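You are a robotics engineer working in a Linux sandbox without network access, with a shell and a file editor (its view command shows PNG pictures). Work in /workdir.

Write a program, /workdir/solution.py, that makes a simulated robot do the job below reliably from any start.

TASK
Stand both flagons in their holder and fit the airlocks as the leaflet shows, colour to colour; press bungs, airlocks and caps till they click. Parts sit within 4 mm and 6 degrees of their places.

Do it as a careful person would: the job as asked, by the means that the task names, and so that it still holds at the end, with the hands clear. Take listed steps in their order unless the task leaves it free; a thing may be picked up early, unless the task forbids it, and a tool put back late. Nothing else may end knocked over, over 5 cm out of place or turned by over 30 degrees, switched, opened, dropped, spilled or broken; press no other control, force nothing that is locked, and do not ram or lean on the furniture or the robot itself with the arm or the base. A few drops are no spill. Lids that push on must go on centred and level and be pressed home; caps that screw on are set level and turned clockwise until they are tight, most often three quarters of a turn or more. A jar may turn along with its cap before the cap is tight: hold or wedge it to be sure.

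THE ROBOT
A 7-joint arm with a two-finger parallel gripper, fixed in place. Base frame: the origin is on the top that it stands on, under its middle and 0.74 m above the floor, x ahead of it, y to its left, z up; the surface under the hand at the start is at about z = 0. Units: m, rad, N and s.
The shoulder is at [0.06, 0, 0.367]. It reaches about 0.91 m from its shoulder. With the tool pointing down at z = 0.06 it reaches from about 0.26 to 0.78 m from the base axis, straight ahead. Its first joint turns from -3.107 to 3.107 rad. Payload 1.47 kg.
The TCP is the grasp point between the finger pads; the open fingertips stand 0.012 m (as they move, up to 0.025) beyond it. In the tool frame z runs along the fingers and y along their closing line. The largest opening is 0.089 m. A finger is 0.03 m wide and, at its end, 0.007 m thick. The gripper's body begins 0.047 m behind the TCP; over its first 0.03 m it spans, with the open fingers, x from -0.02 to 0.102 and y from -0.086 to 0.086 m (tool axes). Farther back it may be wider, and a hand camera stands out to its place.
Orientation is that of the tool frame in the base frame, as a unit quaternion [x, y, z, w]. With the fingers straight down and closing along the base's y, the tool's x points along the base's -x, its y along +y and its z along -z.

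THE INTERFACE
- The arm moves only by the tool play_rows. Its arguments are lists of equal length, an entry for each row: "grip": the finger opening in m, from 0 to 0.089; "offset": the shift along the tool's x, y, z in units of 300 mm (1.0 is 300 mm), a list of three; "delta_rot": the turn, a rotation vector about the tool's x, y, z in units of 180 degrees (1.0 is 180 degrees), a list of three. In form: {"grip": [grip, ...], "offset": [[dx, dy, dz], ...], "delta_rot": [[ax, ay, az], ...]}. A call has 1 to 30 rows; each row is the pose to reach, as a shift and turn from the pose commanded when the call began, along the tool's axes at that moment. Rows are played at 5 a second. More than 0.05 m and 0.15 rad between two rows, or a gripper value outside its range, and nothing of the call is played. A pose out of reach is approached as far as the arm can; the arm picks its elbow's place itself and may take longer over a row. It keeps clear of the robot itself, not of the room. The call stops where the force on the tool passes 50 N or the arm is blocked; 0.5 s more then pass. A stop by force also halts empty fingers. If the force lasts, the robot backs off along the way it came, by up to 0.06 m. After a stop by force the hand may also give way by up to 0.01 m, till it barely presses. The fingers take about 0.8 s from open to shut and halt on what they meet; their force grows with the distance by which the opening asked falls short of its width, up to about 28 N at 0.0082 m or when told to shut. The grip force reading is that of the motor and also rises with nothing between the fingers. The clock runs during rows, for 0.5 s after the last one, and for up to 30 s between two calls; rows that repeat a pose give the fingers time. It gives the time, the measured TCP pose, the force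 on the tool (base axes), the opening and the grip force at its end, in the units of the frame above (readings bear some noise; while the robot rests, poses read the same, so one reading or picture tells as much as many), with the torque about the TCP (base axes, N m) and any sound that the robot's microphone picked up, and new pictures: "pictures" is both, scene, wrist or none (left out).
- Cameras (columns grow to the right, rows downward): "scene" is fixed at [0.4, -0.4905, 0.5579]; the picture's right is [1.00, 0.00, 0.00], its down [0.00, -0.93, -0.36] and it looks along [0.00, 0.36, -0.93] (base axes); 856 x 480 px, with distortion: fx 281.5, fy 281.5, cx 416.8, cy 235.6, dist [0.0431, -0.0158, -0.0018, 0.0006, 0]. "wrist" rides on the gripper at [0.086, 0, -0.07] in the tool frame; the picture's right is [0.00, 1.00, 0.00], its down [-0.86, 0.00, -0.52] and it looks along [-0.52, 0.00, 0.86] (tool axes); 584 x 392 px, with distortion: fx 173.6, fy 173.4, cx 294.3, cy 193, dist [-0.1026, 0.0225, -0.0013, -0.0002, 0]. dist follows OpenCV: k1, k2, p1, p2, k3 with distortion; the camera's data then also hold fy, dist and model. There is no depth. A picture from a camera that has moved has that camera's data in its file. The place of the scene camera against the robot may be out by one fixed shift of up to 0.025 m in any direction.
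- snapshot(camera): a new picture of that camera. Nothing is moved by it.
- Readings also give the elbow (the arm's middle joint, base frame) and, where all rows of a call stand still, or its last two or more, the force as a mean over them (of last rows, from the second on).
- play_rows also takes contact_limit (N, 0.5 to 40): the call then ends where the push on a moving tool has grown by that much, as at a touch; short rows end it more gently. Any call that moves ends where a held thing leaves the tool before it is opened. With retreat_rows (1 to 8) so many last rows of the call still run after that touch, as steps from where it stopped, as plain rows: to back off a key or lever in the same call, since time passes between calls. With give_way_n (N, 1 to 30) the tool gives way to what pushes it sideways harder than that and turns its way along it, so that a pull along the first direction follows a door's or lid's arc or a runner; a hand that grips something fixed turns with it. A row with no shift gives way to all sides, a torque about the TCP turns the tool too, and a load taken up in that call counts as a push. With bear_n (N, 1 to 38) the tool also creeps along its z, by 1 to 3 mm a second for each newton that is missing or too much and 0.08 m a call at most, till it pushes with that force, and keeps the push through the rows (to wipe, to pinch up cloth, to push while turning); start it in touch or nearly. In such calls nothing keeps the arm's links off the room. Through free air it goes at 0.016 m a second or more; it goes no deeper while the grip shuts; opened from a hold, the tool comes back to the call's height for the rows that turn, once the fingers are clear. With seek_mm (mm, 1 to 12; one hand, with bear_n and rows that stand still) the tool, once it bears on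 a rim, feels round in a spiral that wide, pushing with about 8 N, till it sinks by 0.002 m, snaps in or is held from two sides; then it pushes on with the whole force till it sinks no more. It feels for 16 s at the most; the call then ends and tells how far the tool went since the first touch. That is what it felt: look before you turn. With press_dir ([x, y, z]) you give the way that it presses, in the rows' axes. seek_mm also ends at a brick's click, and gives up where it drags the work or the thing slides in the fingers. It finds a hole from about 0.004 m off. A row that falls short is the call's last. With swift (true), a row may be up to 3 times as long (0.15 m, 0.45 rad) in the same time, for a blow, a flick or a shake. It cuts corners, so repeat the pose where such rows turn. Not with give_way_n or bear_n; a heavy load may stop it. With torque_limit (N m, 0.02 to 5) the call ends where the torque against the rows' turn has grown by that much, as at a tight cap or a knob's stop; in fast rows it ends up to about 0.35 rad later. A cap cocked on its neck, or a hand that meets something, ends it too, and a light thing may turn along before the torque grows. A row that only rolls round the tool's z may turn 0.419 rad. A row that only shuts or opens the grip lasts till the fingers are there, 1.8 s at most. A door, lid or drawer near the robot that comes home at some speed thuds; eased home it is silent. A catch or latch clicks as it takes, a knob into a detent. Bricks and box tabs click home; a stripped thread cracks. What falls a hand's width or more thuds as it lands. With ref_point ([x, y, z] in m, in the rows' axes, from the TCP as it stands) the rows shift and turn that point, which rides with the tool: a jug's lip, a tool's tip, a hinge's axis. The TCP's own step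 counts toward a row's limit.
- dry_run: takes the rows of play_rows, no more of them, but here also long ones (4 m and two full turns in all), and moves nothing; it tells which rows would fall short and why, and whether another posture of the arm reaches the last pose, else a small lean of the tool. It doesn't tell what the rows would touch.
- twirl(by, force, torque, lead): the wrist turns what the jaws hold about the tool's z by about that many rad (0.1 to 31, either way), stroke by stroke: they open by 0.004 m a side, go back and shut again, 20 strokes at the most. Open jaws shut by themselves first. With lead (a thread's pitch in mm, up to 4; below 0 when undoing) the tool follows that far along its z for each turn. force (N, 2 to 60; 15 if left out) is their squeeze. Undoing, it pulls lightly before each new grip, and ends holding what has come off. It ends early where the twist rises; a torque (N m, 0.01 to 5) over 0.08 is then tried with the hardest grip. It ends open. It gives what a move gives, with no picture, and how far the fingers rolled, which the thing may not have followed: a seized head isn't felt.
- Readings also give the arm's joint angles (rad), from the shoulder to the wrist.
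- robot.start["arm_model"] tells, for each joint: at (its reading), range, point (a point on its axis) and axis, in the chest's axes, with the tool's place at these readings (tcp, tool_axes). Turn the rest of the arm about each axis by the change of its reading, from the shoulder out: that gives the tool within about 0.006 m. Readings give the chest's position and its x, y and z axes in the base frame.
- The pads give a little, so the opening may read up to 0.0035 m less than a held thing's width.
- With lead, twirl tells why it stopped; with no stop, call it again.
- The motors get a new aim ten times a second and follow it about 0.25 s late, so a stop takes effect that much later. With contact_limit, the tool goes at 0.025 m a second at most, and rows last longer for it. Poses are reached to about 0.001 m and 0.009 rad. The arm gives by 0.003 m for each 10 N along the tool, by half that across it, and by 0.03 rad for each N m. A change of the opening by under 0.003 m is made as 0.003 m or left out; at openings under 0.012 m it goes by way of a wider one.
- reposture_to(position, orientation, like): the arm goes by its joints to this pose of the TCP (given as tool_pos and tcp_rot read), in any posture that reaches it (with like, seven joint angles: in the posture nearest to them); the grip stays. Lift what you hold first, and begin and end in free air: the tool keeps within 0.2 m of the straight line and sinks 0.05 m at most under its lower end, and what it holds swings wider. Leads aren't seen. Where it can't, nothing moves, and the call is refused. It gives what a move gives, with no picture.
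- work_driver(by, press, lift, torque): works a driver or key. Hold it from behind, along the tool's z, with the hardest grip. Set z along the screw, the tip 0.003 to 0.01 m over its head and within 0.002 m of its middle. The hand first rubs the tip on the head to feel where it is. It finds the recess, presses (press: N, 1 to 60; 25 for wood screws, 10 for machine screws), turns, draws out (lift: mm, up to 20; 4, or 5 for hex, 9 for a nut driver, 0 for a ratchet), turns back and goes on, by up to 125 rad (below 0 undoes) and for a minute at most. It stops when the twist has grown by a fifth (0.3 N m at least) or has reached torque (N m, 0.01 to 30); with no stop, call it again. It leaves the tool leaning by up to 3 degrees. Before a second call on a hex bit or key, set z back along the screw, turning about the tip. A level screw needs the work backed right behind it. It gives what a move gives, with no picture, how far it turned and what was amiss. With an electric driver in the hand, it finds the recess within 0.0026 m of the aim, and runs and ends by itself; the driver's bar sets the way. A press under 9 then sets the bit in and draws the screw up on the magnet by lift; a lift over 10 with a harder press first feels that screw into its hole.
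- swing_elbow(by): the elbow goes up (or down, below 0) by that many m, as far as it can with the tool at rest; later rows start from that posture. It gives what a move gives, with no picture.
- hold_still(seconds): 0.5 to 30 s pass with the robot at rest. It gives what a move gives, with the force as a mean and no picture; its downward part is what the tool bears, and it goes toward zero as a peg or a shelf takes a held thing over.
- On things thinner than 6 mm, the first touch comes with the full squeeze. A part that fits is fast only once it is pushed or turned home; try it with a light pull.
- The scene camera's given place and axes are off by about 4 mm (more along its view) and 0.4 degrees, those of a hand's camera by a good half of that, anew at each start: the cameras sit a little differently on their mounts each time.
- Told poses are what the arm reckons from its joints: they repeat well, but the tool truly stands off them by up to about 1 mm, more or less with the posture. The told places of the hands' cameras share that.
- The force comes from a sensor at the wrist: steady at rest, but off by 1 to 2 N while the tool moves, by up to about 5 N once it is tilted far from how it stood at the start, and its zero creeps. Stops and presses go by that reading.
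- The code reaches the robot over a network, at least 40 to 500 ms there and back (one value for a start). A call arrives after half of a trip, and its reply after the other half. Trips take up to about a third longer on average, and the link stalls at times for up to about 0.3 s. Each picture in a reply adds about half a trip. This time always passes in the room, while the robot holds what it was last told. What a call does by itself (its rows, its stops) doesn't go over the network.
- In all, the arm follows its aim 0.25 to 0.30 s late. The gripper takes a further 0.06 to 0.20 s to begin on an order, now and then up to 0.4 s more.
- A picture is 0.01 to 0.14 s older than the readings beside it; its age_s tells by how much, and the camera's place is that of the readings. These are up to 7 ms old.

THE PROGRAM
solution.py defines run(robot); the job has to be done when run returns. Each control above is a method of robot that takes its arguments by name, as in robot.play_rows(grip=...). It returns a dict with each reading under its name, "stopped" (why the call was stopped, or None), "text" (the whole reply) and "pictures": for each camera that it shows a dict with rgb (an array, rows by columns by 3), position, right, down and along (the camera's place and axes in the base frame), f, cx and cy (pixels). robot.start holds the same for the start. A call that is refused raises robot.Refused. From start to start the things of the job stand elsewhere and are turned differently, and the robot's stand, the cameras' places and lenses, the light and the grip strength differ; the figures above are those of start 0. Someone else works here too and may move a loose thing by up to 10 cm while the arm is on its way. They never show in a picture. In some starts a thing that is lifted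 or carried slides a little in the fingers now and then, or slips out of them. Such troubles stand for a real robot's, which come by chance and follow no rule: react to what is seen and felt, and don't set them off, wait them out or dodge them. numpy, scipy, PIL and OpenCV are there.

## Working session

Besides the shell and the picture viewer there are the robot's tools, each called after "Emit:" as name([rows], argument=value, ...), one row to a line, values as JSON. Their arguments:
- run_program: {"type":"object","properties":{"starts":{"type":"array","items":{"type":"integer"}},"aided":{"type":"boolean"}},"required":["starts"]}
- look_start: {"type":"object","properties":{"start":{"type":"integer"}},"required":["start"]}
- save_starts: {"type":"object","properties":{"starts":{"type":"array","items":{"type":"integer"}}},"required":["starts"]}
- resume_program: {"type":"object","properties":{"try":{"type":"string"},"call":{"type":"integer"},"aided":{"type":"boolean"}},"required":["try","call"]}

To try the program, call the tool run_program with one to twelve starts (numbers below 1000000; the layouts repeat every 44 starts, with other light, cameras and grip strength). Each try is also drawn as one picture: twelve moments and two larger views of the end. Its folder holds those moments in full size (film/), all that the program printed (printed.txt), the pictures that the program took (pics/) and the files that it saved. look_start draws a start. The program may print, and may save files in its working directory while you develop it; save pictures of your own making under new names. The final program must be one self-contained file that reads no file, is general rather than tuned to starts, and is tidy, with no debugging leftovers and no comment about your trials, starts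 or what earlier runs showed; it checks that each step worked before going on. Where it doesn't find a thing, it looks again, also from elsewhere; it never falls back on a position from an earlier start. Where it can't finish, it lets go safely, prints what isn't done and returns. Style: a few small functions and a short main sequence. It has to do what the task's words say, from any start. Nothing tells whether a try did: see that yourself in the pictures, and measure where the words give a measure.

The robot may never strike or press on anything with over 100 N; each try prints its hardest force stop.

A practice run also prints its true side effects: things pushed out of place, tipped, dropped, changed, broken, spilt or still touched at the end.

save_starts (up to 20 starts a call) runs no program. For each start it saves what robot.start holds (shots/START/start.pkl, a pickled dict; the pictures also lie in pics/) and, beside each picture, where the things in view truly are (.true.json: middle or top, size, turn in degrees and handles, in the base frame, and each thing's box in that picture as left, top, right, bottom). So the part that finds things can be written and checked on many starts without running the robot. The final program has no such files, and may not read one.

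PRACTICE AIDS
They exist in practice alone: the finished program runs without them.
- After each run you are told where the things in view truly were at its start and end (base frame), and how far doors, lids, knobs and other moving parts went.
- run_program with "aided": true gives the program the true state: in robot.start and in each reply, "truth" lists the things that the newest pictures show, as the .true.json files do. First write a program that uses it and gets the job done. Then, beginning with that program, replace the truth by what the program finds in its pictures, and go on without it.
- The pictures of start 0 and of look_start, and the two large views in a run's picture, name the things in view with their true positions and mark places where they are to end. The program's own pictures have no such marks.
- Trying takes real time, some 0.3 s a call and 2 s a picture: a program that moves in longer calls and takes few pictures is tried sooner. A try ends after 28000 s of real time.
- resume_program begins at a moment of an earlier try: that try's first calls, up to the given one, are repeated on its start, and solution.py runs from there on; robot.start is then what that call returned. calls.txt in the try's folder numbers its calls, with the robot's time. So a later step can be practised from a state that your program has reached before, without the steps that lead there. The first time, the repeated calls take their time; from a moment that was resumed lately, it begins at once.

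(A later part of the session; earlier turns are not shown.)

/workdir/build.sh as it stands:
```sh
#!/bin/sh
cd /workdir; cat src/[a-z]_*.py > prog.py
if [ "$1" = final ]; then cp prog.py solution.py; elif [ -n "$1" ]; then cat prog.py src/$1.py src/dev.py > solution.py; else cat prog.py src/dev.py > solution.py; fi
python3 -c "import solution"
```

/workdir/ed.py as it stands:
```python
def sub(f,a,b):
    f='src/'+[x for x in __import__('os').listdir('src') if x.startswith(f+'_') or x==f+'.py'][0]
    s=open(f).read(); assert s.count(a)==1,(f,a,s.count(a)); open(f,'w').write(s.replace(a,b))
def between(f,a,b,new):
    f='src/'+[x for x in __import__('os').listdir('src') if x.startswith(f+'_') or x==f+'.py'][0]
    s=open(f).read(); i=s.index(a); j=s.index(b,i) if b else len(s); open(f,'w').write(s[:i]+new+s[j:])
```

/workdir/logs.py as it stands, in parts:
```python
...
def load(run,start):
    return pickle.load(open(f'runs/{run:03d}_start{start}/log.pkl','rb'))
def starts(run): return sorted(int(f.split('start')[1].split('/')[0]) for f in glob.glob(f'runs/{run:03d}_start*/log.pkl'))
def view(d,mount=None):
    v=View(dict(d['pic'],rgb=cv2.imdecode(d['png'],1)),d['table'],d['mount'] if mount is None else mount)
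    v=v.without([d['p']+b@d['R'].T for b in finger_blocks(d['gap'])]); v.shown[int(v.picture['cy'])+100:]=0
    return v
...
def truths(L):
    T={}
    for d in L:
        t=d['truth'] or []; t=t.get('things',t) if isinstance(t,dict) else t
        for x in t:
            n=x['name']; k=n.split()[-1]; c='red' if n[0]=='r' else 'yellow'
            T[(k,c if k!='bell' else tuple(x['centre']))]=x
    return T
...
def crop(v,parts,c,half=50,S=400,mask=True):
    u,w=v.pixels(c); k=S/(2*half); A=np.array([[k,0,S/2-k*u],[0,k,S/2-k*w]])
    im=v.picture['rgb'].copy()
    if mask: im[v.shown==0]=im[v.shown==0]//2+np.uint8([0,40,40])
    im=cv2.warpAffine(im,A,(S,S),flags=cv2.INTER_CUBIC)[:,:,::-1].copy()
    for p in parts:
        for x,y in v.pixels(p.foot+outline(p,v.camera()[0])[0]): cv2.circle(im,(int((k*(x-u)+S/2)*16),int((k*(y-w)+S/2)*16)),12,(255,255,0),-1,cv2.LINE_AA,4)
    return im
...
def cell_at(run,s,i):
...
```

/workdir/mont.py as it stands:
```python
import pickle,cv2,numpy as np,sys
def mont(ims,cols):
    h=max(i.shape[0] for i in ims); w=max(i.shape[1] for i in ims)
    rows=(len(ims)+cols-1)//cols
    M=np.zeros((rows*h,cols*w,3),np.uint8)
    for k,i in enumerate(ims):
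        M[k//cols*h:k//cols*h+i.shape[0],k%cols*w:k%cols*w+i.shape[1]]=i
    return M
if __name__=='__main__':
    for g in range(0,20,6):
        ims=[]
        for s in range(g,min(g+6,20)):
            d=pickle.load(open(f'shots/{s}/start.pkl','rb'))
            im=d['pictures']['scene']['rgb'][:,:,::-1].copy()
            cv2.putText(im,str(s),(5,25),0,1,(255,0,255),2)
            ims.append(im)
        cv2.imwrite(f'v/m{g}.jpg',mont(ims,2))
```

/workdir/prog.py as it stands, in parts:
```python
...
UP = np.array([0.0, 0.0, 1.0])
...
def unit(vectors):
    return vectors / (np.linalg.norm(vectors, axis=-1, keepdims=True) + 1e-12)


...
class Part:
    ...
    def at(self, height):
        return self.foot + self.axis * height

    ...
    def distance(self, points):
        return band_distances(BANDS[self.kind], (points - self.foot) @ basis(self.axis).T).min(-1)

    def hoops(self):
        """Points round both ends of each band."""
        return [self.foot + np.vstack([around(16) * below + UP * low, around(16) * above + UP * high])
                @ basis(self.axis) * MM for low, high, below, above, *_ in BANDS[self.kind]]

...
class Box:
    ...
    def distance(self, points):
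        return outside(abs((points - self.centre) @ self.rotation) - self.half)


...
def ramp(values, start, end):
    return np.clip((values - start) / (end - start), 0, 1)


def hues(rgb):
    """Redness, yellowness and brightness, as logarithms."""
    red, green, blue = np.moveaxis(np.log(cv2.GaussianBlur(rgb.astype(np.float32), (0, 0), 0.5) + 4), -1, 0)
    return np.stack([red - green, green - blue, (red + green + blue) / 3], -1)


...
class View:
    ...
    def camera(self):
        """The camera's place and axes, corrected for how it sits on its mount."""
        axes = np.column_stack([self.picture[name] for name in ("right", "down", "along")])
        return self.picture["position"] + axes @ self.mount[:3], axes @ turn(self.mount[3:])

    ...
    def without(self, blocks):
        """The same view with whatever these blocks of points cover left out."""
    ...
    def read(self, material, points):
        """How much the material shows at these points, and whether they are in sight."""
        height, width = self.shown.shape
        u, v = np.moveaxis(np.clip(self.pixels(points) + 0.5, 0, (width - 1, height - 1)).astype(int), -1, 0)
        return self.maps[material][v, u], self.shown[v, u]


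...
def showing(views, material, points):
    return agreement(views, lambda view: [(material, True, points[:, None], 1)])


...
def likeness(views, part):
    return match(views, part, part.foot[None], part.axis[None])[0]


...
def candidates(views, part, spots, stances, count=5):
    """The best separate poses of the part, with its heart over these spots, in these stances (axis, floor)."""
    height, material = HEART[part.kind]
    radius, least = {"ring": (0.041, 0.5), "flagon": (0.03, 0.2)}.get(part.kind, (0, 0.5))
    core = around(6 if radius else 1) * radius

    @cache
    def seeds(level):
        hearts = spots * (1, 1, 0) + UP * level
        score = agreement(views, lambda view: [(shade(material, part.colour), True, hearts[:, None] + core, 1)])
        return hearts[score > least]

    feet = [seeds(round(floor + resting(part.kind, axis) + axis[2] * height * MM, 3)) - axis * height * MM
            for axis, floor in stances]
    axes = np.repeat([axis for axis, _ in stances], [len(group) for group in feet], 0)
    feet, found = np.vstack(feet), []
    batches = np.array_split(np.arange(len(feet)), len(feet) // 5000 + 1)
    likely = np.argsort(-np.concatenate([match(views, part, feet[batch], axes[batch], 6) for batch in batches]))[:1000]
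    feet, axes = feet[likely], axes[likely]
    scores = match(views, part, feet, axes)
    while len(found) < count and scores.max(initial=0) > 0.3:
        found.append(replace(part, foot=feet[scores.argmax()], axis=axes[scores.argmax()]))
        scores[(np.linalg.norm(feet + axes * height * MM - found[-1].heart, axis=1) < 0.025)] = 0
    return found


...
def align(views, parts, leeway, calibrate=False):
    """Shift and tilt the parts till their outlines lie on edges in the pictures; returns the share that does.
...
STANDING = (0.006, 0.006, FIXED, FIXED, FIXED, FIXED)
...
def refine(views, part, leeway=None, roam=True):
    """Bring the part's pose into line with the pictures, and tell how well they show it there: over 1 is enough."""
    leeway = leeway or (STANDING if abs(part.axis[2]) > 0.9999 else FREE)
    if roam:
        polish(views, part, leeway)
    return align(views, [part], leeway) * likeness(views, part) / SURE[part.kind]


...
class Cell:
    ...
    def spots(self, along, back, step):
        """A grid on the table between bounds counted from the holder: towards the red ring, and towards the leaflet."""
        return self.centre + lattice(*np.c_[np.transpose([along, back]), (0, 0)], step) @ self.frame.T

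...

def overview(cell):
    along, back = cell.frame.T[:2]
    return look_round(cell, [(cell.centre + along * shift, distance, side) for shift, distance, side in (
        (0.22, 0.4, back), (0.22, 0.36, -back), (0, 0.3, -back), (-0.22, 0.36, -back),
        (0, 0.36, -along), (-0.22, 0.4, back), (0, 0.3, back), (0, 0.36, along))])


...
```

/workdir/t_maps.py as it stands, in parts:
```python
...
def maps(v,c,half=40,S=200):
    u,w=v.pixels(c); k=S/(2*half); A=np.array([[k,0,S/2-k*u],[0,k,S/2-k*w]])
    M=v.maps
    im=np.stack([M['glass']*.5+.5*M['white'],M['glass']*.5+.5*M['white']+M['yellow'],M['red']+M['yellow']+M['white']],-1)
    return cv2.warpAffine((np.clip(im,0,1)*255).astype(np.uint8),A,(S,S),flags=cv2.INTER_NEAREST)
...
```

```bash
cd /workdir; f=runs/039_start981870/trace.txt; n=$(grep -n "!! insert" $f | head -1 | cut -d: -f1); sed -n "$((n-26)),$((n+14))p" $f | cut -c1-165; sed -n 70,125p runs/038_start981870/calls.txt | awk '{printf "%s:%s:%s ",$1,$2,substr($4,1,3)}'
```

```text
  72 reposture travel p [ 261.3 -669.   346.4] F [0.5 0.5 0.5] gap 61.6  [-1.29, 0.43, 0.02, 1.62, -0.05, 0.57, 0.07]
  73 reposture travel p [ 291.5 -743.4  226.8] F [0.4 0.8 0.1] gap 61.6  [-1.26, 0.87, -0.0, 1.26, -0.04, 0.49, 0.08]
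LOOK 18 close_in pick
refine red flagon n1 1.1 foot [ 291.8 -747.5   -0. ] tilt 0.0 err [-1.2  1.5 -0.5] truetilt 0
refine red flagon n1 1.1 foot [ 291.8 -747.5   -0. ] tilt 0.0 err [-1.2  1.5 -0.5] truetilt 0
  75 shift close_in p [ 290.5 -743.7  170.6] F [0.6 0.6 0.5] gap 61.6 
LOOK 19 close_in pick
refine red flagon n1 1.6 foot [ 291.6 -747.7   -0. ] tilt 0.0 err [-1.4  1.3 -0.5] truetilt 0
refine red flagon n1 1.6 foot [ 291.6 -747.7    0. ] tilt 0.0 err [-1.4  1.3 -0.5] truetilt 0
  77 shift close_in p [ 290.5 -743.9  136.7] F [0.5 0.3 0.2] gap 61.6 
  78 stay grip p [ 290.8 -743.7  136.5] F [0.8 0.4 0.3] gap 38.4 
  79 shift pick p [ 289.6 -743.5  185.5] F [ 0.3  0.5 -4.8] gap 38.4 
pick red flagon ok
  80 reposture travel p [ 334.7 -615.2  261.3] F [ 0.3  0.7 -4.4] gap 38.4  [-1.16, 0.56, 0.01, 1.53, -0.03, 0.78, 0.08]
  81 reposture travel p [ 335.  -452.6  325. ] F [ 0.5  0.5 -4.7] gap 38.4  [-1.07, 0.2, 0.05, 1.8, -0.01, 1.14, 0.08]
  82 reposture travel p [ 254.7 -439.3  260.2] F [ 0.7  0.4 -4.6] gap 38.0  [-0.97, 0.11, -0.06, 2.14, -0.41, 0.92, 1.03]
  83 reposture travel p [ 210.  -393.2  202. ] F [ 0.3  0.4 -4.7] gap 38.0  [-0.93, 0.01, -0.1, 2.48, -0.84, 0.7, 2.0]
LOOK 20 insert fit
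sight_load [ 207.4 -395.9   66.3] [-0.1 -0.1 57.3] err [ 8.3 11.  -1.2] truetilt 14
align red ring 0.03 [ 207.3 -396.4   12. ]
sight_mouth [ 207.3 -396.4   12. ] 
  85 shift bring p [ 210.4 -393.4  170.9] F [ 0.6  0.4 -4.4] gap 38.0 
  86 shift let_in p [ 210.1 -393.5  164.9] F [ 0.9  0.2 -3.3] gap 38.0 stopped in row 10: the force on the tool changed by as much as was asked; the commanded pose n
  87 stay let_in p [ 210.4 -393.6  164.8] F [ 1.1  0.2 -0.4] gap 38.0 
  88 stay let_in p [ 208.9 -394.2  165. ] F [ 0.5  0.1 -3.8] gap 38.0  the tool went since the first touch: [-0.0016, -0.0004, 0.0002]
  89 stay let_in p [ 210.9 -387.9  160.5] F [ 2.  0. -1.] gap 38.0  the tool went since the first touch: [0.001, 0.006, -0.0043]
!! insert the red flagon did not go in
!! fit the red flagon did not go in
  90 shift let_go p [ 210.2 -387.6  209.9] F [ 0.4  0.4 -4.7] gap 38.0 
choose_grip red flagon lean 0 flip 1 low 0.108 play 0.022 cost 0.2
  91 reposture travel p [ 389.5 -314.7  196.2] F [ 0.3  0.5 -4.8] gap 38.0  [-0.64, 0.11, 0.04, 2.39, -0.9, 0.65, 1.96]
  92 shift put_down p [ 388.6 -314.7  138.5] F [ 0.5  0.  -3.2] gap 38.0 stopped in row 27: the force on the tool changed by as much as was asked; the commanded pose
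  93 stay grip p [ 388.7 -314.8  138.7] F [0.2 0.7 0. ] gap 42.0 
  94 stay grip p [ 388.6 -314.7  138.5] F [ 0.5  0.6 -0.2] gap 52.0 
  95 shift release p [ 388.7 -314.1  188.4] F [0.3 0.5 0.2] gap 52.0 
put_down ok
  96 reposture travel p [ 387.2 -325.9  195.7] F [0.6 0.5 0.2] gap 52.0  [-0.76, 0.16, 0.07, 2.28, -0.47, 0.72, 0.82]
  97 reposture travel p [ 408.5 -326.7  209.8] F [0.  0.6 0. ] gap 52.0  [-0.83, 0.19, 0.08, 2.17, -0.02, 0.78, -0.34]
LOOK 21 look_at look_round
  99 reposture travel p [ 398.  -311.3  209.8] F [ 0.3  0.5 -0.1] gap 52.0  [-0.81, 0.13, 0.06, 2.25, -0.01, 0.76, -1.32]
  100 reposture travel p [ 388.  -296.8  209.8] F [ 0.5  0.3 -0.2] gap 52.0  [-0.85, 0.08, 0.11, 2.31, -0.01, 0.75, -2.3]
70:170.7:pla 71:171.6:pla 72:173.6:pla 73:175.1:rep 74:176.5:rep 75:177.4:pla 76:180.9:pla 77:181.9:pla 78:184.5:pla 79:186.1:pla 80:187.9:pla 81:190.3:rep 82:192.1:pla 83:193.8:pla 84:195.4:pla 85:197.3:pla 86:199.6:rep 87:200.6:pla 88:203.1:rep 89:204.0:pla 90:206.3:rep 91:208.4:rep 92:210.5:rep 93:211.5:pla 94:218.5:pla 95:223.0:rep 96:228.0:pla 97:234.1:pla 98:235.9:pla 99:238.2:rep 100:239.1:pla 101:241.0:rep 102:242.8:rep 103:243.8:pla 104:246.0:rep 105:248.1:rep 106:250.1:rep 107:251.0:pla 108:258.4:pla 109:260.2:rep 110:262.0:rep 111:263.8:rep 112:264.8:pla 113:268.3:pla 114:269.2:pla 115:271.7:pla 116:273.2:pla 117:275.0:pla 118:277.8:rep 119:279.6:rep 120:281.9:rep 121:284.2:rep 122:286.6:rep 123:288.9:rep 124:289.9:pla 125:292.7:pla 
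```

```bash
cd /workdir; python3 -c "
import random; L=[0,3,7,13,15,17,23,24,25,27,30,42]; print([44*random.randrange(30,22000)+l for l in L])"
```

```text
[580228, 914983, 277823, 652225, 946323, 92461, 580911, 493748, 407069, 549455, 570182, 3298]
```

Emit:
run_program(starts=[580228,914983,277823,652225,946323,92461,580911,493748,407069,549455,570182,3298], aided=true)

```text
start 580228: the program ran to its end; ended at 828 s after 459 calls; force stops 0; side effects: none; picture: runs/040_start580228/film.png
truly, at the start (base frame, m): flower brew flagon middle [0.085, -0.208, 0.068], turned 80.0 degrees; airlock bell middle [0.378, -0.687, 0.016], turned 60.0 degrees; root brew flagon middle [0.366, -0.392, 0.068], turned 82.0 degrees; airlock bell middle [0.174, -0.023, 0.016], turned -180.0 degrees; yellow bung middle [0.107, -0.585, 0.014], turned 141.0 degrees; yellow airlock middle [0.305, -0.183, 0.017], turned -81.0 degrees; yellow airlock cap middle [0.262, -0.657, 0.006], turned -21.0 degrees; red bung middle [0.353, -0.517, 0.014], turned -120.0 degrees; red airlock middle [0.267, -0.652, 0.028], turned -95.0 degrees; red airlock cap middle [0.381, -0.242, 0.006], turned -62.0 degrees
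truly, at the end (base frame, m): flower brew flagon middle [0.209, -0.473, 0.08], turned 155.0 degrees; root brew flagon middle [0.208, -0.348, 0.08], turned 51.0 degrees; yellow bung middle [0.209, -0.473, 0.147], turned 140.0 degrees; yellow airlock middle [0.209, -0.473, 0.177], turned -165.0 degrees; yellow airlock cap middle [0.209, -0.473, 0.212], turned -59.0 degrees; red bung middle [0.208, -0.348, 0.147], turned -172.0 degrees; red airlock middle [0.208, -0.348, 0.177], turned -135.0 degrees; red airlock cap middle [0.208, -0.348, 0.212], turned -117.0 degrees; airlock block middle [0.083, -0.41, 0.017], turned 90.0 degrees; airlock leaflet middle [-0.126, -0.414, 0.133], turned 90.0 degrees
Setback: the red airlock did not come up (stopped in row 5: the held thing left the tool; the commanded pose is now the measured one).
Setback: the fingers did not close on the red bell.
Setback: the red bell met something on its way in.
Both flagons stand in the holder with their airlocks fitted.

start 914983: the program ran to its end; ended at 687 s after 348 calls; force stops 0; side effects: none; picture: runs/040_start914983/film.png
truly, at the start (base frame, m): flower brew flagon middle [0.281, 0.182, 0.068], turned -112.0 degrees; airlock bell middle [0.559, -0.329, 0.016], turned -53.0 degrees; root brew flagon middle [0.453, -0.324, 0.068], turned 13.0 degrees; airlock bell middle [0.22, -0.036, 0.016], turned 50.0 degrees; yellow bung middle [0.458, -0.065, 0.014], turned 147.0 degrees; yellow airlock middle [0.171, -0.079, 0.017], turned 110.0 degrees; yellow airlock cap middle [0.41, -0.507, 0.006], turned -31.0 degrees; red bung middle [0.332, -0.059, 0.014], turned 35.0 degrees; red airlock middle [0.145, -0.26, 0.017], turned 99.0 degrees; red airlock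 cap middle [0.335, -0.443, 0.006], turned 26.0 degrees
truly, at the end (base frame, m): flower brew flagon middle [0.375, -0.222, 0.08], turned 137.0 degrees; airlock bell middle [0.374, -0.221, 0.196], turned -99.0 degrees; root brew flagon middle [0.287, -0.135, 0.08], turned -26.0 degrees; airlock bell middle [0.287, -0.136, 0.196], turned 24.0 degrees; yellow bung middle [0.375, -0.222, 0.147], turned 119.0 degrees; yellow airlock middle [0.375, -0.222, 0.177], turned 112.0 degrees; yellow airlock cap middle [0.375, -0.222, 0.212], turned 44.0 degrees; red bung middle [0.287, -0.135, 0.147], turned -27.0 degrees; red airlock middle [0.287, -0.135, 0.177], turned 27.0 degrees; red airlock cap middle [0.287, -0.135, 0.212], turned -42.0 degrees; airlock block middle [0.242, -0.267, 0.017], turned 135.0 degrees; airlock leaflet middle [0.109, -0.43, 0.133], turned 134.0 degrees
Both flagons stand in the holder with their airlocks fitted.

start 277823: the program ran to its end; ended at 779 s after 341 calls; force stops 0; side effects: none; picture: runs/040_start277823/film.png
truly, at the start (base frame, m): flower brew flagon middle [0.428, -0.003, 0.068], turned 52.0 degrees; airlock bell middle [0.389, -0.319, 0.016], turned 139.0 degrees; root brew flagon middle [0.507, -0.39, 0.068], turned -59.0 degrees; airlock bell middle [0.332, 0.077, 0.016], turned 116.0 degrees; yellow bung middle [0.672, -0.185, 0.014], turned 89.0 degrees; yellow airlock middle [0.342, -0.149, 0.049], turned 49.0 degrees; yellow airlock cap middle [0.388, -0.418, 0.006], turned -116.0 degrees; red bung middle [0.212, -0.159, 0.014], turned -42.0 degrees; red airlock middle [0.275, -0.194, 0.051], turned 86.0 degrees; red airlock cap middle [0.496, -0.111, 0.006], turned -43.0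 degrees; airlock block middle [0.294, -0.227, 0.017], turned 120.0 degrees
truly, at the end (base frame, m): flower brew flagon middle [0.445, -0.223, 0.08], turned 37.0 degrees; root brew flagon middle [0.359, -0.134, 0.08], turned -44.0 degrees; yellow bung middle [0.445, -0.223, 0.147], turned 89.0 degrees; yellow airlock middle [0.445, -0.223, 0.177], turned 99.0 degrees; yellow airlock cap middle [0.445, -0.223, 0.212], turned -70.0 degrees; red bung middle [0.359, -0.134, 0.147], turned 13.0 degrees; red airlock middle [0.359, -0.134, 0.177], turned 176.0 degrees; red airlock cap middle [0.359, -0.134, 0.212], turned -118.0 degrees; airlock block middle [0.294, -0.226, 0.017], turned 120.0 degrees; airlock leaflet middle [0.136, -0.387, 0.133], turned 137.0 degrees
Both flagons stand in the holder with their airlocks fitted.

start 652225: the program ran to its end; ended at 734 s after 364 calls; force stops 0; side effects: none; picture: runs/040_start652225/film.png
truly, at the start (base frame, m): flower brew flagon middle [0.388, -0.294, 0.068], turned -108.0 degrees; airlock bell middle [0.302, -0.693, 0.016], turned 175.0 degrees; root brew flagon middle [0.078, -0.594, 0.068], turned -89.0 degrees; airlock bell middle [0.304, -0.368, 0.016], turned 63.0 degrees; yellow bung middle [0.235, -0.637, 0.014], turned 61.0 degrees; yellow airlock middle [0.14, -0.394, 0.017], turned 180.0 degrees; yellow airlock cap middle [0.363, -0.498, 0.006], turned -79.0 degrees; red bung middle [0.259, -0.235, 0.014], turned -18.0 degrees; red airlock middle [0.189, -0.494, 0.049], turned -38.0 degrees; red airlock cap middle [0.139, -0.197, 0.006], turned 94.0 degrees; airlock block middle [0.097, -0.412, 0.017], turned 94.0 degrees; airlock leaflet middle [-0.105,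 -0.373, 0.133], turned 88.0 degrees
truly, at the end (base frame, m): flower brew flagon middle [0.208, -0.473, 0.08], turned -101.0 degrees; root brew flagon middle [0.208, -0.347, 0.08], turned -107.0 degrees; airlock bell middle [0.208, -0.348, 0.196], turned 45.0 degrees; yellow bung middle [0.208, -0.473, 0.147], turned 31.0 degrees; yellow airlock middle [0.208, -0.473, 0.177], turned 59.0 degrees; yellow airlock cap middle [0.208, -0.473, 0.212], turned -124.0 degrees; red bung middle [0.208, -0.347, 0.147], turned -63.0 degrees; red airlock middle [0.208, -0.347, 0.177], turned 1.0 degrees; red airlock cap middle [0.208, -0.347, 0.212], turned 72.0 degrees; airlock block middle [0.097, -0.412, 0.017], turned 94.0 degrees; airlock leaflet middle [-0.105, -0.373, 0.133], turned 88.0 degrees
Both flagons stand in the holder with their airlocks fitted.

start 946323: the program ran to its end; ended at 799 s after 423 calls; force stops 0; side effects: none; picture: runs/040_start946323/film.png
truly, at the start (base frame, m): flower brew flagon middle [0.294, 0.258, 0.068], turned -103.0 degrees; airlock bell middle [0.38, 0.561, 0.016], turned -148.0 degrees; root brew flagon middle [0.107, 0.534, 0.068], turned 177.0 degrees; airlock bell middle [0.381, 0.304, 0.016], turned 41.0 degrees; yellow bung middle [0.126, 0.631, 0.014], turned 135.0 degrees; yellow airlock middle [0.268, 0.409, 0.049], turned 142.0 degrees; yellow airlock cap middle [0.323, 0.718, 0.006], turned 71.0 degrees; red bung middle [0.101, 0.307, 0.014], turned 18.0 degrees; red airlock middle [0.256, 0.655, 0.017], turned 42.0 degrees; red airlock cap middle [0.187, 0.231, 0.006], turned -116.0 degrees
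truly, at the end (base frame, m): flower brew flagon middle [0.242, 0.523, 0.08], turned -124.0 degrees; root brew flagon middle [0.242, 0.399, 0.08], turned 120.0 degrees; yellow bung middle [0.242, 0.523, 0.147], turned 114.0 degrees; yellow airlock middle [0.242, 0.523, 0.177], turned 118.0 degrees; yellow airlock cap middle [0.242, 0.523, 0.212], turned -10.0 degrees; red bung middle [0.242, 0.399, 0.147], turned 30.0 degrees; red airlock middle [0.242, 0.399, 0.177], turned 45.0 degrees; red airlock cap middle [0.242, 0.399, 0.212], turned -128.0 degrees; airlock block middle [0.367, 0.46, 0.017], turned -90.0 degrees; airlock leaflet middle [0.546, 0.34, 0.133], turned -83.0 degrees
Setback: the red flagon did not come up (stopped in row 5: the held thing left the tool; the commanded pose is now the measured one).
Setback: the fingers did not close on the yellow cap.
Both flagons stand in the holder with their airlocks fitted.

start 92461: the program ran to its end; ended at 957 s after 379 calls; force stops 0; side effects: none; picture: runs/040_start92461/film.png
truly, at the start (base frame, m): flower brew flagon middle [0.246, -0.266, 0.068], turned -154.0 degrees; airlock bell middle [0.639, -0.271, 0.016], turned 75.0 degrees; root brew flagon middle [0.729, -0.37, 0.068], turned 36.0 degrees; airlock bell middle [0.392, -0.049, 0.016], turned -137.0 degrees; yellow bung middle [0.461, -0.429, 0.014], turned -18.0 degrees; yellow airlock middle [0.37, -0.087, 0.017], turned -72.0 degrees; yellow airlock cap middle [0.657, -0.151, 0.006], turned 71.0 degrees; red bung middle [0.145, -0.23, 0.014], turned 66.0 degrees; red airlock middle [0.732, -0.137, 0.017], turned -75.0 degrees; red airlock cap middle [0.327, -0.422, 0.006], turned -161.0 degrees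; airlock block middle [0.46, -0.367, 0.017], turned -180.0 degrees
truly, at the end (base frame, m): flower brew flagon middle [0.246, -0.266, 0.068], turned -154.0 degrees; airlock bell middle [0.639, -0.271, 0.016], turned 75.0 degrees; root brew flagon middle [0.729, -0.37, 0.068], turned 36.0 degrees; airlock bell middle [0.392, -0.049, 0.016], turned -137.0 degrees; yellow bung middle [0.56, -0.063, 0.014], turned -47.0 degrees; yellow airlock middle [0.141, -0.343, 0.017], turned -61.0 degrees; yellow airlock cap middle [0.657, -0.151, 0.006], turned 71.0 degrees; red bung middle [0.145, -0.23, 0.014], turned 66.0 degrees; red airlock middle [0.732, -0.137, 0.017], turned -75.0 degrees; red airlock cap middle [0.327, -0.422, 0.006], turned -161.0 degrees; airlock block middle [0.46, -0.367, 0.017], turned -180.0 degrees; airlock leaflet middle [0.472, -0.582, 0.133], turned 180.0 degrees
Setback: the yellow bell is not in sight.
Setback: the yellow bell is not in sight.
Setback: the yellow bell is not in sight.
Setback: the yellow bell is not in sight.
Setback: the yellow bell is not in sight.
Setback: the yellow bell is not in sight.
Setback: the yellow bell is not in sight.
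Setback: the yellow bell is not in sight.
Stopped after too many setbacks. Not done: yellow flagon, red flagon, yellow bung, red bung, yellow airlock, red airlock, yellow bell, red bell, yellow cap, red cap

start 580911: the program ran to its end; ended at 716 s after 346 calls; force stops 0; side effects: none; picture: runs/040_start580911/film.png
truly, at the start (base frame, m): flower brew flagon middle [0.678, -0.459, 0.068], turned -159.0 degrees; airlock bell middle [0.179, -0.186, 0.016], turned -97.0 degrees; root brew flagon middle [0.352, 0.042, 0.068], turned 60.0 degrees; airlock bell middle [0.386, -0.189, 0.016], turned 78.0 degrees; yellow bung middle [0.384, 0.205, 0.014], turned 66.0 degrees; yellow airlock middle [0.523, -0.119, 0.029], turned -37.0 degrees; yellow airlock cap middle [0.316, -0.156, 0.006], turned -12.0 degrees; red bung middle [0.357, -0.308, 0.014], turned -132.0 degrees; red airlock middle [0.48, 0.06, 0.017], turned 32.0 degrees; red airlock cap middle [0.469, -0.233, 0.006], turned 179.0 degrees; leaf blotter middle [0.244, 0.162, 0.016], turned 45.0 degrees; short slatted rest middle [0.214, 0.192, 0.007], turned -45.0 degrees; corrugated card middle [0.183, 0.223, 0.016], turned 45.0 degrees; leaf press leaflet middle [0.241, 0.566, 0.133], turned -45.0 degrees; airlock block middle [0.571, -0.052, 0.017], turned -45.0 degrees; wing nut middle [0.132, 0.351, 0.009], turned -30.0 degrees
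truly, at the end (base frame, m): flower brew flagon middle [0.437, -0.097, 0.08], turned 163.0 degrees; airlock bell middle [0.439, -0.097, 0.196], turned -19.0 degrees; root brew flagon middle [0.525, -0.184, 0.08], turned 61.0 degrees; airlock bell middle [0.526, -0.185, 0.196], turned 120.0 degrees; yellow bung middle [0.437, -0.097, 0.147], turned -15.0 degrees; yellow airlock middle [0.437, -0.097, 0.177], turned -106.0 degrees; yellow airlock cap middle [0.437, -0.097, 0.212], turned -35.0 degrees; red bung middle [0.525, -0.184, 0.147], turned -88.0 degrees; red airlock middle [0.525, -0.184, 0.177], turned -120.0 degrees; red airlock cap middle [0.525, -0.184, 0.212], turned 179.0 degrees; airlock block middle [0.571, -0.052, 0.017], turned -45.0 degrees; airlock leaflet middle [0.771, 0.016, 0.133], turned -39.0 degrees
Both flagons stand in the holder with their airlocks fitted.

start 493748: the program ran to its end; ended at 857 s after 376 calls; force stops 0; side effects: none; picture: runs/040_start493748/film.png
truly, at the start (base frame, m): flower brew flagon middle [0.132, -0.262, 0.068], turned 56.0 degrees; airlock bell middle [0.283, -0.716, 0.016], turned 154.0 degrees; root brew flagon middle [0.1, -0.681, 0.068], turned -162.0 degrees; airlock bell middle [0.299, -0.466, 0.016], turned 73.0 degrees; yellow bung middle [0.218, -0.681, 0.014], turned 59.0 degrees; yellow airlock middle [0.3, -0.354, 0.017], turned 28.0 degrees; yellow airlock cap middle [0.393, -0.478, 0.006], turned -133.0 degrees; red bung middle [0.354, -0.266, 0.014], turned 69.0 degrees; red airlock middle [0.116, -0.432, 0.017], turned 107.0 degrees; red airlock cap middle [0.28, -0.313, 0.006], turned -6.0 degrees; airlock block middle [0.1, -0.524, 0.017], turned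 76.0 degrees; airlock leaflet middle [-0.106, -0.514, 0.133], turned 97.0 degrees
truly, at the end (base frame, m): flower brew flagon middle [0.207, -0.523, 0.08], turned 2.0 degrees; airlock bell middle [0.208, -0.522, 0.196], turned 106.0 degrees; root brew flagon middle [0.208, -0.399, 0.08], turned 144.0 degrees; airlock bell middle [0.207, -0.398, 0.196], turned 38.0 degrees; yellow bung middle [0.207, -0.523, 0.147], turned 14.0 degrees; yellow airlock middle [0.207, -0.523, 0.177], turned -150.0 degrees; yellow airlock cap middle [0.207, -0.523, 0.212], turned -140.0 degrees; red bung middle [0.208, -0.399, 0.147], turned 55.0 degrees; red airlock middle [0.208, -0.399, 0.177], turned 167.0 degrees; red airlock cap middle [0.208, -0.399, 0.212], turned -23.0 degrees; airlock block middle [0.1, -0.524, 0.017], turned 76.0 degrees; airlock leaflet middle [-0.106, -0.514, 0.133], turned 97.0 degrees
Both flagons stand in the holder with their airlocks fitted.

start 407069: the program ran to its end; ended at 734 s after 410 calls; force stops 0; side effects: none; picture: runs/040_start407069/film.png
truly, at the start (base frame, m): flower brew flagon middle [0.812, 0.235, 0.068], turned -6.0 degrees; airlock bell middle [0.449, 0.418, 0.016], turned -76.0 degrees; root brew flagon middle [0.258, 0.235, 0.068], turned 116.0 degrees; airlock bell middle [0.73, 0.398, 0.016], turned 75.0 degrees; yellow bung middle [0.357, 0.274, 0.014], turned 149.0 degrees; yellow airlock middle [0.82, 0.156, 0.017], turned 169.0 degrees; yellow airlock cap middle [0.442, 0.081, 0.006], turned 134.0 degrees; red bung middle [0.721, 0.085, 0.014], turned 154.0 degrees; red airlock middle [0.449, 0.343, 0.016], turned 55.0 degrees; red airlock cap middle [0.541, 0.091, 0.006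], turned 37.0 degrees; leaf blotter middle [0.158, 0.287, 0.016], turned 90.0 degrees; short slatted rest middle [0.115, 0.287, 0.007], turned 0.0 degrees; corrugated card middle [0.072, 0.287, 0.016], turned 90.0 degrees; airlock block middle [0.54, 0.367, 0.017], turned 0.0 degrees; leaf press leaflet middle [-0.13, 0.571, 0.133], turned 0.0 degrees; press base middle [-0.1, 0.232, 0.027], turned 0.0 degrees
truly, at the end (base frame, m): flower brew flagon middle [0.479, 0.242, 0.08], turned -26.0 degrees; airlock bell middle [0.477, 0.242, 0.196], turned -64.0 degrees; root brew flagon middle [0.603, 0.242, 0.08], turned 97.0 degrees; airlock bell middle [0.603, 0.243, 0.196], turned 20.0 degrees; yellow bung middle [0.479, 0.242, 0.147], turned 118.0 degrees; yellow airlock middle [0.479, 0.242, 0.177], turned 135.0 degrees; yellow airlock cap middle [0.479, 0.242, 0.212], turned 171.0 degrees; red bung middle [0.603, 0.242, 0.147], turned 163.0 degrees; red airlock middle [0.603, 0.242, 0.177], turned 14.0 degrees; red airlock cap middle [0.603, 0.242, 0.212], turned 75.0 degrees; airlock block middle [0.54, 0.367, 0.017], turned 0.0 degrees; airlock leaflet middle [0.569, 0.58, 0.133], turned -2.0 degrees
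Setback: the yellow flagon did not come up (stopped in row 5: the held thing left the tool; the commanded pose is now the measured one).
Setback: the red flagon is not where it was.
Both flagons stand in the holder with their airlocks fitted.

start 549455: the program ran to its end; ended at 738 s after 364 calls; force stops 0; side effects: none; picture: runs/040_start549455/film.png
truly, at the start (base frame, m): flower brew flagon middle [0.19, -0.126, 0.068], turned 113.0 degrees; airlock bell middle [0.299, -0.414, 0.016], turned 16.0 degrees; root brew flagon middle [0.149, -0.621, 0.068], turned -57.0 degrees; airlock bell middle [0.031, -0.248, 0.016], turned 144.0 degrees; yellow bung middle [0.395, -0.575, 0.014], turned -84.0 degrees; yellow airlock middle [0.18, -0.554, 0.017], turned 94.0 degrees; yellow airlock cap middle [0.023, -0.475, 0.006], turned 177.0 degrees; red bung middle [0.381, -0.258, 0.014], turned -44.0 degrees; red airlock middle [0.148, -0.255, 0.027], turned -131.0 degrees; red airlock cap middle [0.089, -0.468, 0.006], turned 126.0 degrees; airlock block middle [0.083, -0.36, 0.017], turned 90.0 degrees; airlock leaflet middle [-0.121, -0.36, 0.133], turned 90.0 degrees
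truly, at the end (base frame, m): flower brew flagon middle [0.209, -0.422, 0.08], turned 123.0 degrees; root brew flagon middle [0.209, -0.297, 0.08], turned -20.0 degrees; airlock bell middle [0.209, -0.299, 0.196], turned -167.0 degrees; yellow bung middle [0.209, -0.422, 0.147], turned -102.0 degrees; yellow airlock middle [0.209, -0.422, 0.177], turned 163.0 degrees; yellow airlock cap middle [0.209, -0.422, 0.212], turned -138.0 degrees; red bung middle [0.209, -0.297, 0.147], turned -60.0 degrees; red airlock middle [0.209, -0.297, 0.177], turned 5.0 degrees; red airlock cap middle [0.209, -0.297, 0.212], turned 110.0 degrees; airlock block middle [0.083, -0.36, 0.017], turned 90.0 degrees; airlock leaflet middle [-0.121, -0.36, 0.133], turned 90.0 degrees
Setback: the yellow flagon is not where it was.
Setback: the yellow flagon did not go in.
Both flagons stand in the holder with their airlocks fitted.

start 570182: the program ran to its end; ended at 716 s after 394 calls; force stops 0; side effects: none; picture: runs/040_start570182/film.png
truly, at the start (base frame, m): flower brew flagon middle [0.231, -0.194, 0.068], turned -57.0 degrees; airlock bell middle [0.538, -0.079, 0.016], turned 67.0 degrees; root brew flagon middle [0.663, -0.299, 0.068], turned -124.0 degrees; airlock bell middle [0.402, -0.013, 0.016], turned -94.0 degrees; yellow bung middle [0.491, -0.445, 0.014], turned 133.0 degrees; yellow airlock middle [0.316, -0.131, 0.017], turned 142.0 degrees; yellow airlock cap middle [0.633, -0.449, 0.006], turned -118.0 degrees; red bung middle [0.288, 0.004, 0.014], turned 88.0 degrees; red airlock middle [0.49, -0.277, 0.049], turned -10.0 degrees; red airlock cap middle [0.474, -0.115, 0.006], turned 150.0 degrees; airlock leaflet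 middle [0.296, -0.52, 0.133], turned 136.0 degrees; airlock block middle [0.349, -0.302, 0.017], turned 135.0 degrees
truly, at the end (base frame, m): flower brew flagon middle [0.481, -0.259, 0.08], turned -87.0 degrees; airlock bell middle [0.479, -0.259, 0.196], turned 65.0 degrees; root brew flagon middle [0.393, -0.171, 0.08], turned 168.0 degrees; airlock bell middle [0.393, -0.171, 0.196], turned -149.0 degrees; yellow bung middle [0.481, -0.259, 0.147], turned 126.0 degrees; yellow airlock middle [0.481, -0.259, 0.177], turned 28.0 degrees; yellow airlock cap middle [0.481, -0.259, 0.212], turned -155.0 degrees; red bung middle [0.393, -0.171, 0.147], turned 28.0 degrees; red airlock middle [0.393, -0.171, 0.177], turned 0.0 degrees; red airlock cap middle [0.393, -0.171, 0.212], turned 113.0 degrees; airlock block middle [0.349, -0.302, 0.017], turned 135.0 degrees; airlock leaflet middle [0.296, -0.52, 0.133], turned 136.0 degrees
Both flagons stand in the holder with their airlocks fitted.

start 3298: the program ran to its end; ended at 717 s after 390 calls; force stops 0; side effects: none; picture: runs/040_start3298/film.png
truly, at the start (base frame, m): flower brew flagon middle [0.378, -0.043, 0.068], turned -41.0 degrees; airlock bell middle [0.468, -0.143, 0.016], turned 129.0 degrees; root brew flagon middle [0.346, -0.423, 0.068], turned 155.0 degrees; airlock bell middle [0.202, -0.02, 0.016], turned 105.0 degrees; yellow bung middle [0.585, -0.282, 0.014], turned -161.0 degrees; yellow airlock middle [0.471, -0.251, 0.017], turned 125.0 degrees; yellow airlock cap middle [0.403, -0.332, 0.006], turned 55.0 degrees; red bung middle [0.309, 0.062, 0.014], turned 35.0 degrees; red airlock middle [0.372, -0.222, 0.033], turned 93.0 degrees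; red airlock cap middle [0.162, -0.279, 0.006], turned 41.0 degrees; airlock leaflet middle [0.109, -0.438, 0.133], turned 135.0 degrees; airlock block middle [0.242, -0.267, 0.017], turned 135.0 degrees
truly, at the end (base frame, m): flower brew flagon middle [0.374, -0.222, 0.08], turned -63.0 degrees; airlock bell middle [0.375, -0.222, 0.196], turned 121.0 degrees; root brew flagon middle [0.287, -0.134, 0.08], turned 132.0 degrees; airlock bell middle [0.289, -0.136, 0.196], turned 130.0 degrees; yellow bung middle [0.374, -0.222, 0.147], turned 152.0 degrees; yellow airlock middle [0.374, -0.222, 0.177], turned 74.0 degrees; yellow airlock cap middle [0.374, -0.222, 0.212], turned 94.0 degrees; red bung middle [0.287, -0.134, 0.147], turned 16.0 degrees; red airlock middle [0.287, -0.134, 0.177], turned -153.0 degrees; red airlock cap middle [0.287, -0.134, 0.212], turned -18.0 degrees; airlock block middle [0.242, -0.267, 0.017], turned 135.0 degrees; airlock leaflet middle [0.109, -0.438, 0.133], turned 135.0 degrees
Setback: the arm was stopped on its way (the held thing left the tool; the commanded pose is now the measured one).
Both flagons stand in the holder with their airlocks fitted.
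```

```bash
cd /workdir; cat t_why.py; grep -n "bell" runs/040_start92461/trace.txt | head -12 | cut -c1-150; cat > t9.py <<'E'
from logs import *
import sys
run,s=int(sys.argv[1]),int(sys.argv[2])
L=load(run,s); I=[i for i,d in enumerate(L[:14]) if d['tag'][2]=='overview']; cell,L=cell_at(run,s,I[-1]+1)
V=[view(L[i],cell.mount) for i in I]; T=truths(L[:I[-1]+1]); ims=[]
print('table',cell.table)
for (k,c),x in T.items():
    if k!='bell': continue
    p=Part('bell','yellow',np.array(x['centre'])*(1,1,0),UP)
    ims+=[crop(v,[],p.heart,20,190) for v in V]
    print(p.foot,'like',likeness(V,p),'share',align(V,[replace(p)],STANDING),'seed',showing(V,'white',p.heart[None]),[round(float(likeness([v],p)),2) for v in V])
cv2.imwrite('v/a.jpg',mont(ims,len(V)))
E
timeout 300 python3 t9.py 40 92461
```

```text
from logs import *
import time,sys
def why(cell,p,grip,side):
    P,R=grip.poses(p,side[None]); o=[]
    for h in (0,.03,.09):
        q,sl=cell.arm.inverse(P+away(R)*h,R)
        if sl[0]<=0: return f'IK h{h} {sl[0]:.2f}'
        allt={**{f'stand{i}':b for i,b in enumerate(STAND)},**cell.furniture,**{'ring'+k:v for k,v in cell.rings.items()},**{str(x):x for x in cell.others(p)}}
        g=[grip.width,grip.width+grip.play]
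        base=cell.clearance(q,g,ignore=list(allt.values())+[p],skim=True)[0]
        if base<.002: o.append(f'table/col {base*1e3:.0f}')
        for n,t in allt.items():
            r=cell.clearance(q,g,ignore=[x for x in allt.values() if x is not t]+[p],skim=True)[0]
            if r<min(.002,base): o.append(f'{n} {r*1e3:.0f}')
        if o: break
    return ', '.join(o) or 'ok'
if __name__=='__main__':
    run,s,i,k=map(int,sys.argv[1:5]); cell,L=cell_at(run,s,i); p=cell.parts[k]; print(p,p.foot,p.axis,cell.centre)
    for G in [[cell.seat(p)]]+free_places(cell,p,p.heart):
        print('goal',G[0].foot,G[0].axis)
        for b,g in grips(p,G[0]):
            if (g.play<.02): print("    %.0f %+d low %.0f %s"%(np.degrees(g.lean),g.flip,g.low*1e3,g.manner[-4:]),why(cell,p,g,UP if p.lies else around(8)[0]))
36:refine red bell n8 1.5 foot [393.1 -48.4  -0. ] tilt 0.0 err [ 1.1  0.6 -0. ] truetilt 0
184:!! search the yellow bell is not in sight
226:!! search the yellow bell is not in sight
268:!! search the yellow bell is not in sight
319:!! search the yellow bell is not in sight
362:!! search the yellow bell is not in sight
402:refine red bell n8 1.1 foot [ 639.7 -270.    -0. ] tilt 0.0 err [ 0.7  1.  -0. ] truetilt 0
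403:!! search the yellow bell is not in sight
457:refine red bell n8 1.1 foot [ 639.7 -269.9   -0. ] tilt 0.0 err [ 0.7  1.1 -0. ] truetilt 0
458:refine red bell n8 1.1 foot [ 639.7 -269.9   -0. ] tilt 0.0 err [ 0.7  1.1 -0. ] truetilt 0
459:!! search the yellow bell is not in sight
502:!! search the yellow bell is not in sight
table [0.137 0.176 4.653]
[ 0.639 -0.271  0.   ] like 0.5981717176359501 share 0.48186857 seed [0.408] [0.57, 0.53, 0.55, 0.55, 0.71, 0.58, 0.54, 0.53]
[ 0.392 -0.049  0.   ] like 0.6145378320851879 share 0.42687127 seed [0.399] [0.64, 0.55, 0.61, 0.56, 0.51, 0.49, 0.63, 0.66]
```

View /workdir/v/a.jpg

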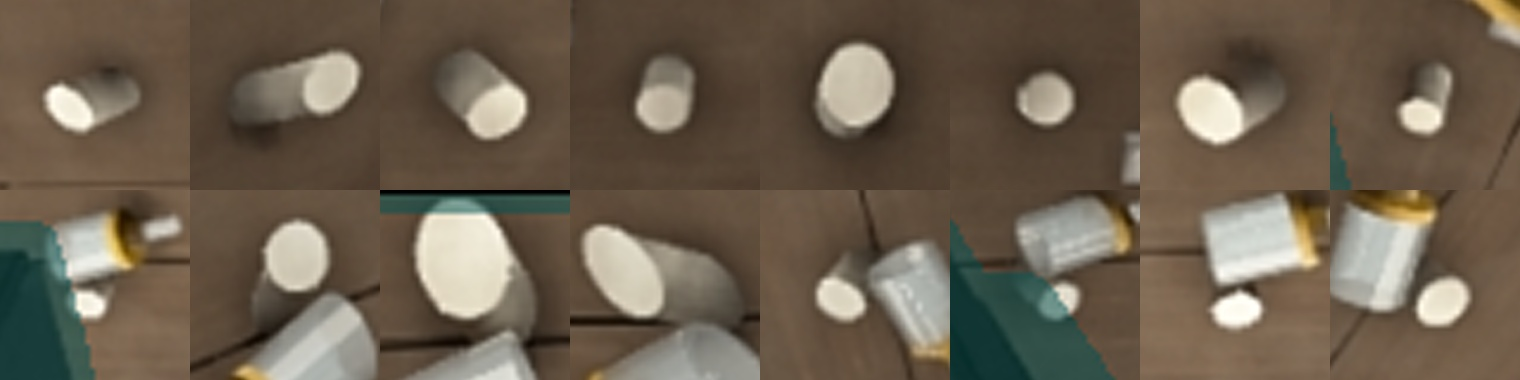

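```bash
cd /workdir; cat > t10.py <<'E'
"cache survey views of many runs: sv/<run>_<start>.pkl"
from logs import *
import os,sys
os.makedirs('sv',exist_ok=True)
for run in map(int,sys.argv[1:]):
    for s in starts(run):
        L=load(run,s); I=[i for i,d in enumerate(L[:14]) if d['tag'][2]=='overview']
        pickle.dump((L[:I[-1]+2],I),open(f'sv/{run}_{s}.pkl','wb'))
E
timeout 300 python3 t10.py 27 28 30 31 37 40; ls sv | wc -l
cat > sv.py <<'E'
from logs import *
import logs
def names(): return sorted(f[3:-4] for f in glob.glob('sv/*.pkl'))
def survey_of(n):
    L,I=pickle.load(open(f'sv/{n}.pkl','rb')); old=logs.load; logs.load=lambda *a:L
    cell,_=cell_at(0,int(n.split('_')[1]),I[-1]+1); logs.load=old
    return cell,[view(L[i],cell.mount) for i in I],truths(L[:I[-1]+1])
E
cat > t11.py <<'E'
from sv import *
rows=[]
for n in names():
    cell,V,T=survey_of(n); H=[hues(v.picture['rgb'])-cell.table for v in V]
    for v,h in zip(V,H): v.maps.update(r=h[...,0],y=h[...,1])
    for (k,c),x in T.items():
        if k!='bell' or x['tilt']>5: continue
        p=Part('bell','yellow',np.array(x['centre'])*(1,1,0),UP); top=[];side=[]
        for v in V:
            e=unit((v.camera()[0]-p.foot)*(1,1,0)); ob=unit(v.camera()[0]-p.foot)[2]<.85
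            for o,pt,use in ((top,p.at(.03),1),(side,p.at(.013)+e*.011,ob)):
                if use and v.read('r',pt[None])[1][0]: o.append([v.read(m,pt[None])[0][0] for m in ('r','y','light')])
        rows.append((showing(V,'white',p.heart[None])[0],likeness(V,p),n,*np.median(top,0),*np.median(side or [[0,0,0]],0),*cell.table))
rows.sort()
for r in rows[:10]+rows[len(rows)//2:][:2]+rows[-2:]: print('%.2f %.2f %-10s top %.2f %.2f %.2f side %.2f %.2f %.2f table %.2f %.2f %.2f'%r)
A=np.array([r[:2]+r[3:] for r in rows]); print(len(A)); print(np.percentile(A,[0,5,50,95,100],axis=0))
E
timeout 500 python3 t11.py
```

```text
67
0.40 0.61 40_92461   top -0.11 -0.08 0.74 side -0.11 -0.10 0.23 table 0.14 0.18 4.65
0.41 0.60 40_92461   top -0.09 -0.06 0.64 side -0.05 -0.03 -0.10 table 0.14 0.18 4.65
0.48 0.72 37_95      top -0.15 -0.14 0.80 side -0.11 -0.06 -0.21 table 0.19 0.21 4.65
0.48 0.73 37_88      top -0.15 -0.11 0.57 side -0.12 -0.09 -0.20 table 0.14 0.11 4.90
0.53 0.72 27_23      top -0.17 -0.13 0.92 side -0.08 -0.07 -0.26 table 0.20 0.21 4.48
0.55 0.70 31_81      top -0.20 -0.21 0.72 side -0.08 -0.10 -0.16 table 0.20 0.22 4.83
0.60 0.75 30_5       top -0.16 -0.13 1.02 side -0.09 -0.07 -0.15 table 0.16 0.14 4.49
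0.62 0.72 40_580228  top -0.16 -0.14 0.60 side -0.15 -0.10 0.01 table 0.11 0.14 4.79
0.62 0.73 37_111     top -0.17 -0.13 0.98 side -0.09 -0.07 -0.26 table 0.20 0.16 4.45
0.64 0.74 28_28      top -0.18 -0.17 0.70 side -0.08 -0.01 -0.37 table 0.19 0.21 4.75
0.92 0.81 37_111     top -0.16 -0.12 0.93 side -0.09 -0.05 -0.32 table 0.20 0.16 4.45
0.93 0.81 27_9       top -0.17 -0.15 1.00 side -0.04 -0.01 -0.29 table 0.21 0.22 4.47
0.99 0.84 40_652225  top -0.15 -0.12 0.76 side -0.13 -0.09 0.10 table 0.15 0.12 4.79
0.99 0.85 37_112     top -0.15 -0.12 1.05 side -0.09 -0.05 -0.12 table 0.14 0.14 4.33
134
[[ 0.399  0.598 -0.211 -0.215  0.468 -0.21  -0.129 -0.696  0.112  0.101  4.215]
 [ 0.616  0.718 -0.202 -0.176  0.624 -0.157 -0.105 -0.535  0.117  0.108  4.331]
 [ 0.918  0.826 -0.159 -0.124  0.798 -0.123 -0.083  0.008  0.175  0.179  4.637]
 [ 0.993  0.909 -0.135 -0.095  1.068 -0.055 -0.02   0.33   0.215  0.231  4.856]
 [ 0.993  0.94  -0.091 -0.063  1.166  0.004  0.514  0.519  0.218  0.255  4.908]]
```

```bash
cd /workdir; cat > e1.py <<'E'
from ed import *
sub('b','''{"ring": (0.041, 0.5), "flagon": (0.03, 0.2)}''','''{"ring": (0.041, 0.5), "flagon": (0.03, 0.2), "bell": (0, 0.25)}''')
E
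python3 e1.py; ./build.sh
cat > t12.py <<'E'
from sv import *
import sys
half=int(sys.argv[1]); out=[]
for n in names()[half::2]:
    cell,V,T=survey_of(n); B=[np.array(x['centre']) for (k,c),x in T.items() if k=='bell']
    others=[p for p in cell.parts if p.foot is not None and p.kind not in('bell','cap')]
    res=[]
    for gain in (0,.08):
        for v in V:
            r,y,l=np.moveaxis(hues(v.picture['rgb'])-cell.table,-1,0)
            g=ramp(r-gain*np.clip(l,0,1),-.05,-.11)*ramp(l,-.6,-.3)*ramp(r-y,-.36,-.18); v.maps['white']=g*ramp(l,-.2,.2)
        W=[v.without([np.vstack(o.hoops()) for o in others]) for v in V]; tr=[];fa=[(0,0)]
        for g in candidates(W,Part('bell','red'),cell.spots((-0.7,0.55),(-0.36,0.4),0.006),[(UP,0)],6):
            if not all(np.linalg.norm(o.heart-g.heart)>.02 and o.distance(g.heart)>.004 for o in others): continue
            s=refine(W,g)
            if min(np.linalg.norm(g.heart-b) for b in B)<.01: tr.append(s)
            else: fa.append((s,((g.heart-cell.centre)@cell.frame).round(2).tolist()[:2]))
        res.append((min(tr) if len(tr)>=len(B) else 0,*max(fa,key=lambda e:e[0])))
    out.append((n,res))
pickle.dump(out,open(f'v/t12_{half}.pkl','wb'))
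E
cat > t12b.py <<'E'
import pickle
R=sum([pickle.load(open(f'v/t12_{h}.pkl','rb')) for h in (0,1)],[])
for k in range(len(R[0][1])):
    print('true',[(n,round(float(r[k][0]),2)) for n,r in sorted(R,key=lambda e:e[1][k][0])[:6]])
    print('false',[(n,round(float(r[k][1]),2),r[k][2]) for n,r in sorted(R,key=lambda e:-e[1][k][1])[:6]])
E
export OMP_NUM_THREADS=1; (timeout 570 python3 t12.py 0 & timeout 570 python3 t12.py 1; wait); python3 t12b.py
```

```text
true [('40_92461', 0.92), ('30_11', 1.16), ('28_20', 1.18), ('37_130', 1.28), ('37_88', 1.28), ('40_580228', 1.29)]
false [('27_42', 1.11, [-0.23, 0.25]), ('37_130', 1.08, [-0.23, 0.25]), ('28_29', 1.0, [-0.19, 0.22]), ('28_42', 0.95, [-0.23, 0.25]), ('30_6', 0.94, [0.43, 0.37]), ('30_16', 0.93, [-0.24, -0.35])]
true [('30_11', 1.15), ('28_20', 1.17), ('37_130', 1.23), ('37_88', 1.28), ('40_580228', 1.29), ('27_23', 1.31)]
false [('27_42', 1.11, [-0.23, 0.25]), ('37_130', 1.08, [-0.23, 0.25]), ('28_29', 1.0, [-0.19, 0.22]), ('30_6', 0.94, [0.43, 0.37]), ('40_3298', 0.91, [-0.23, 0.25]), ('28_42', 0.91, [-0.23, 0.25])]
```

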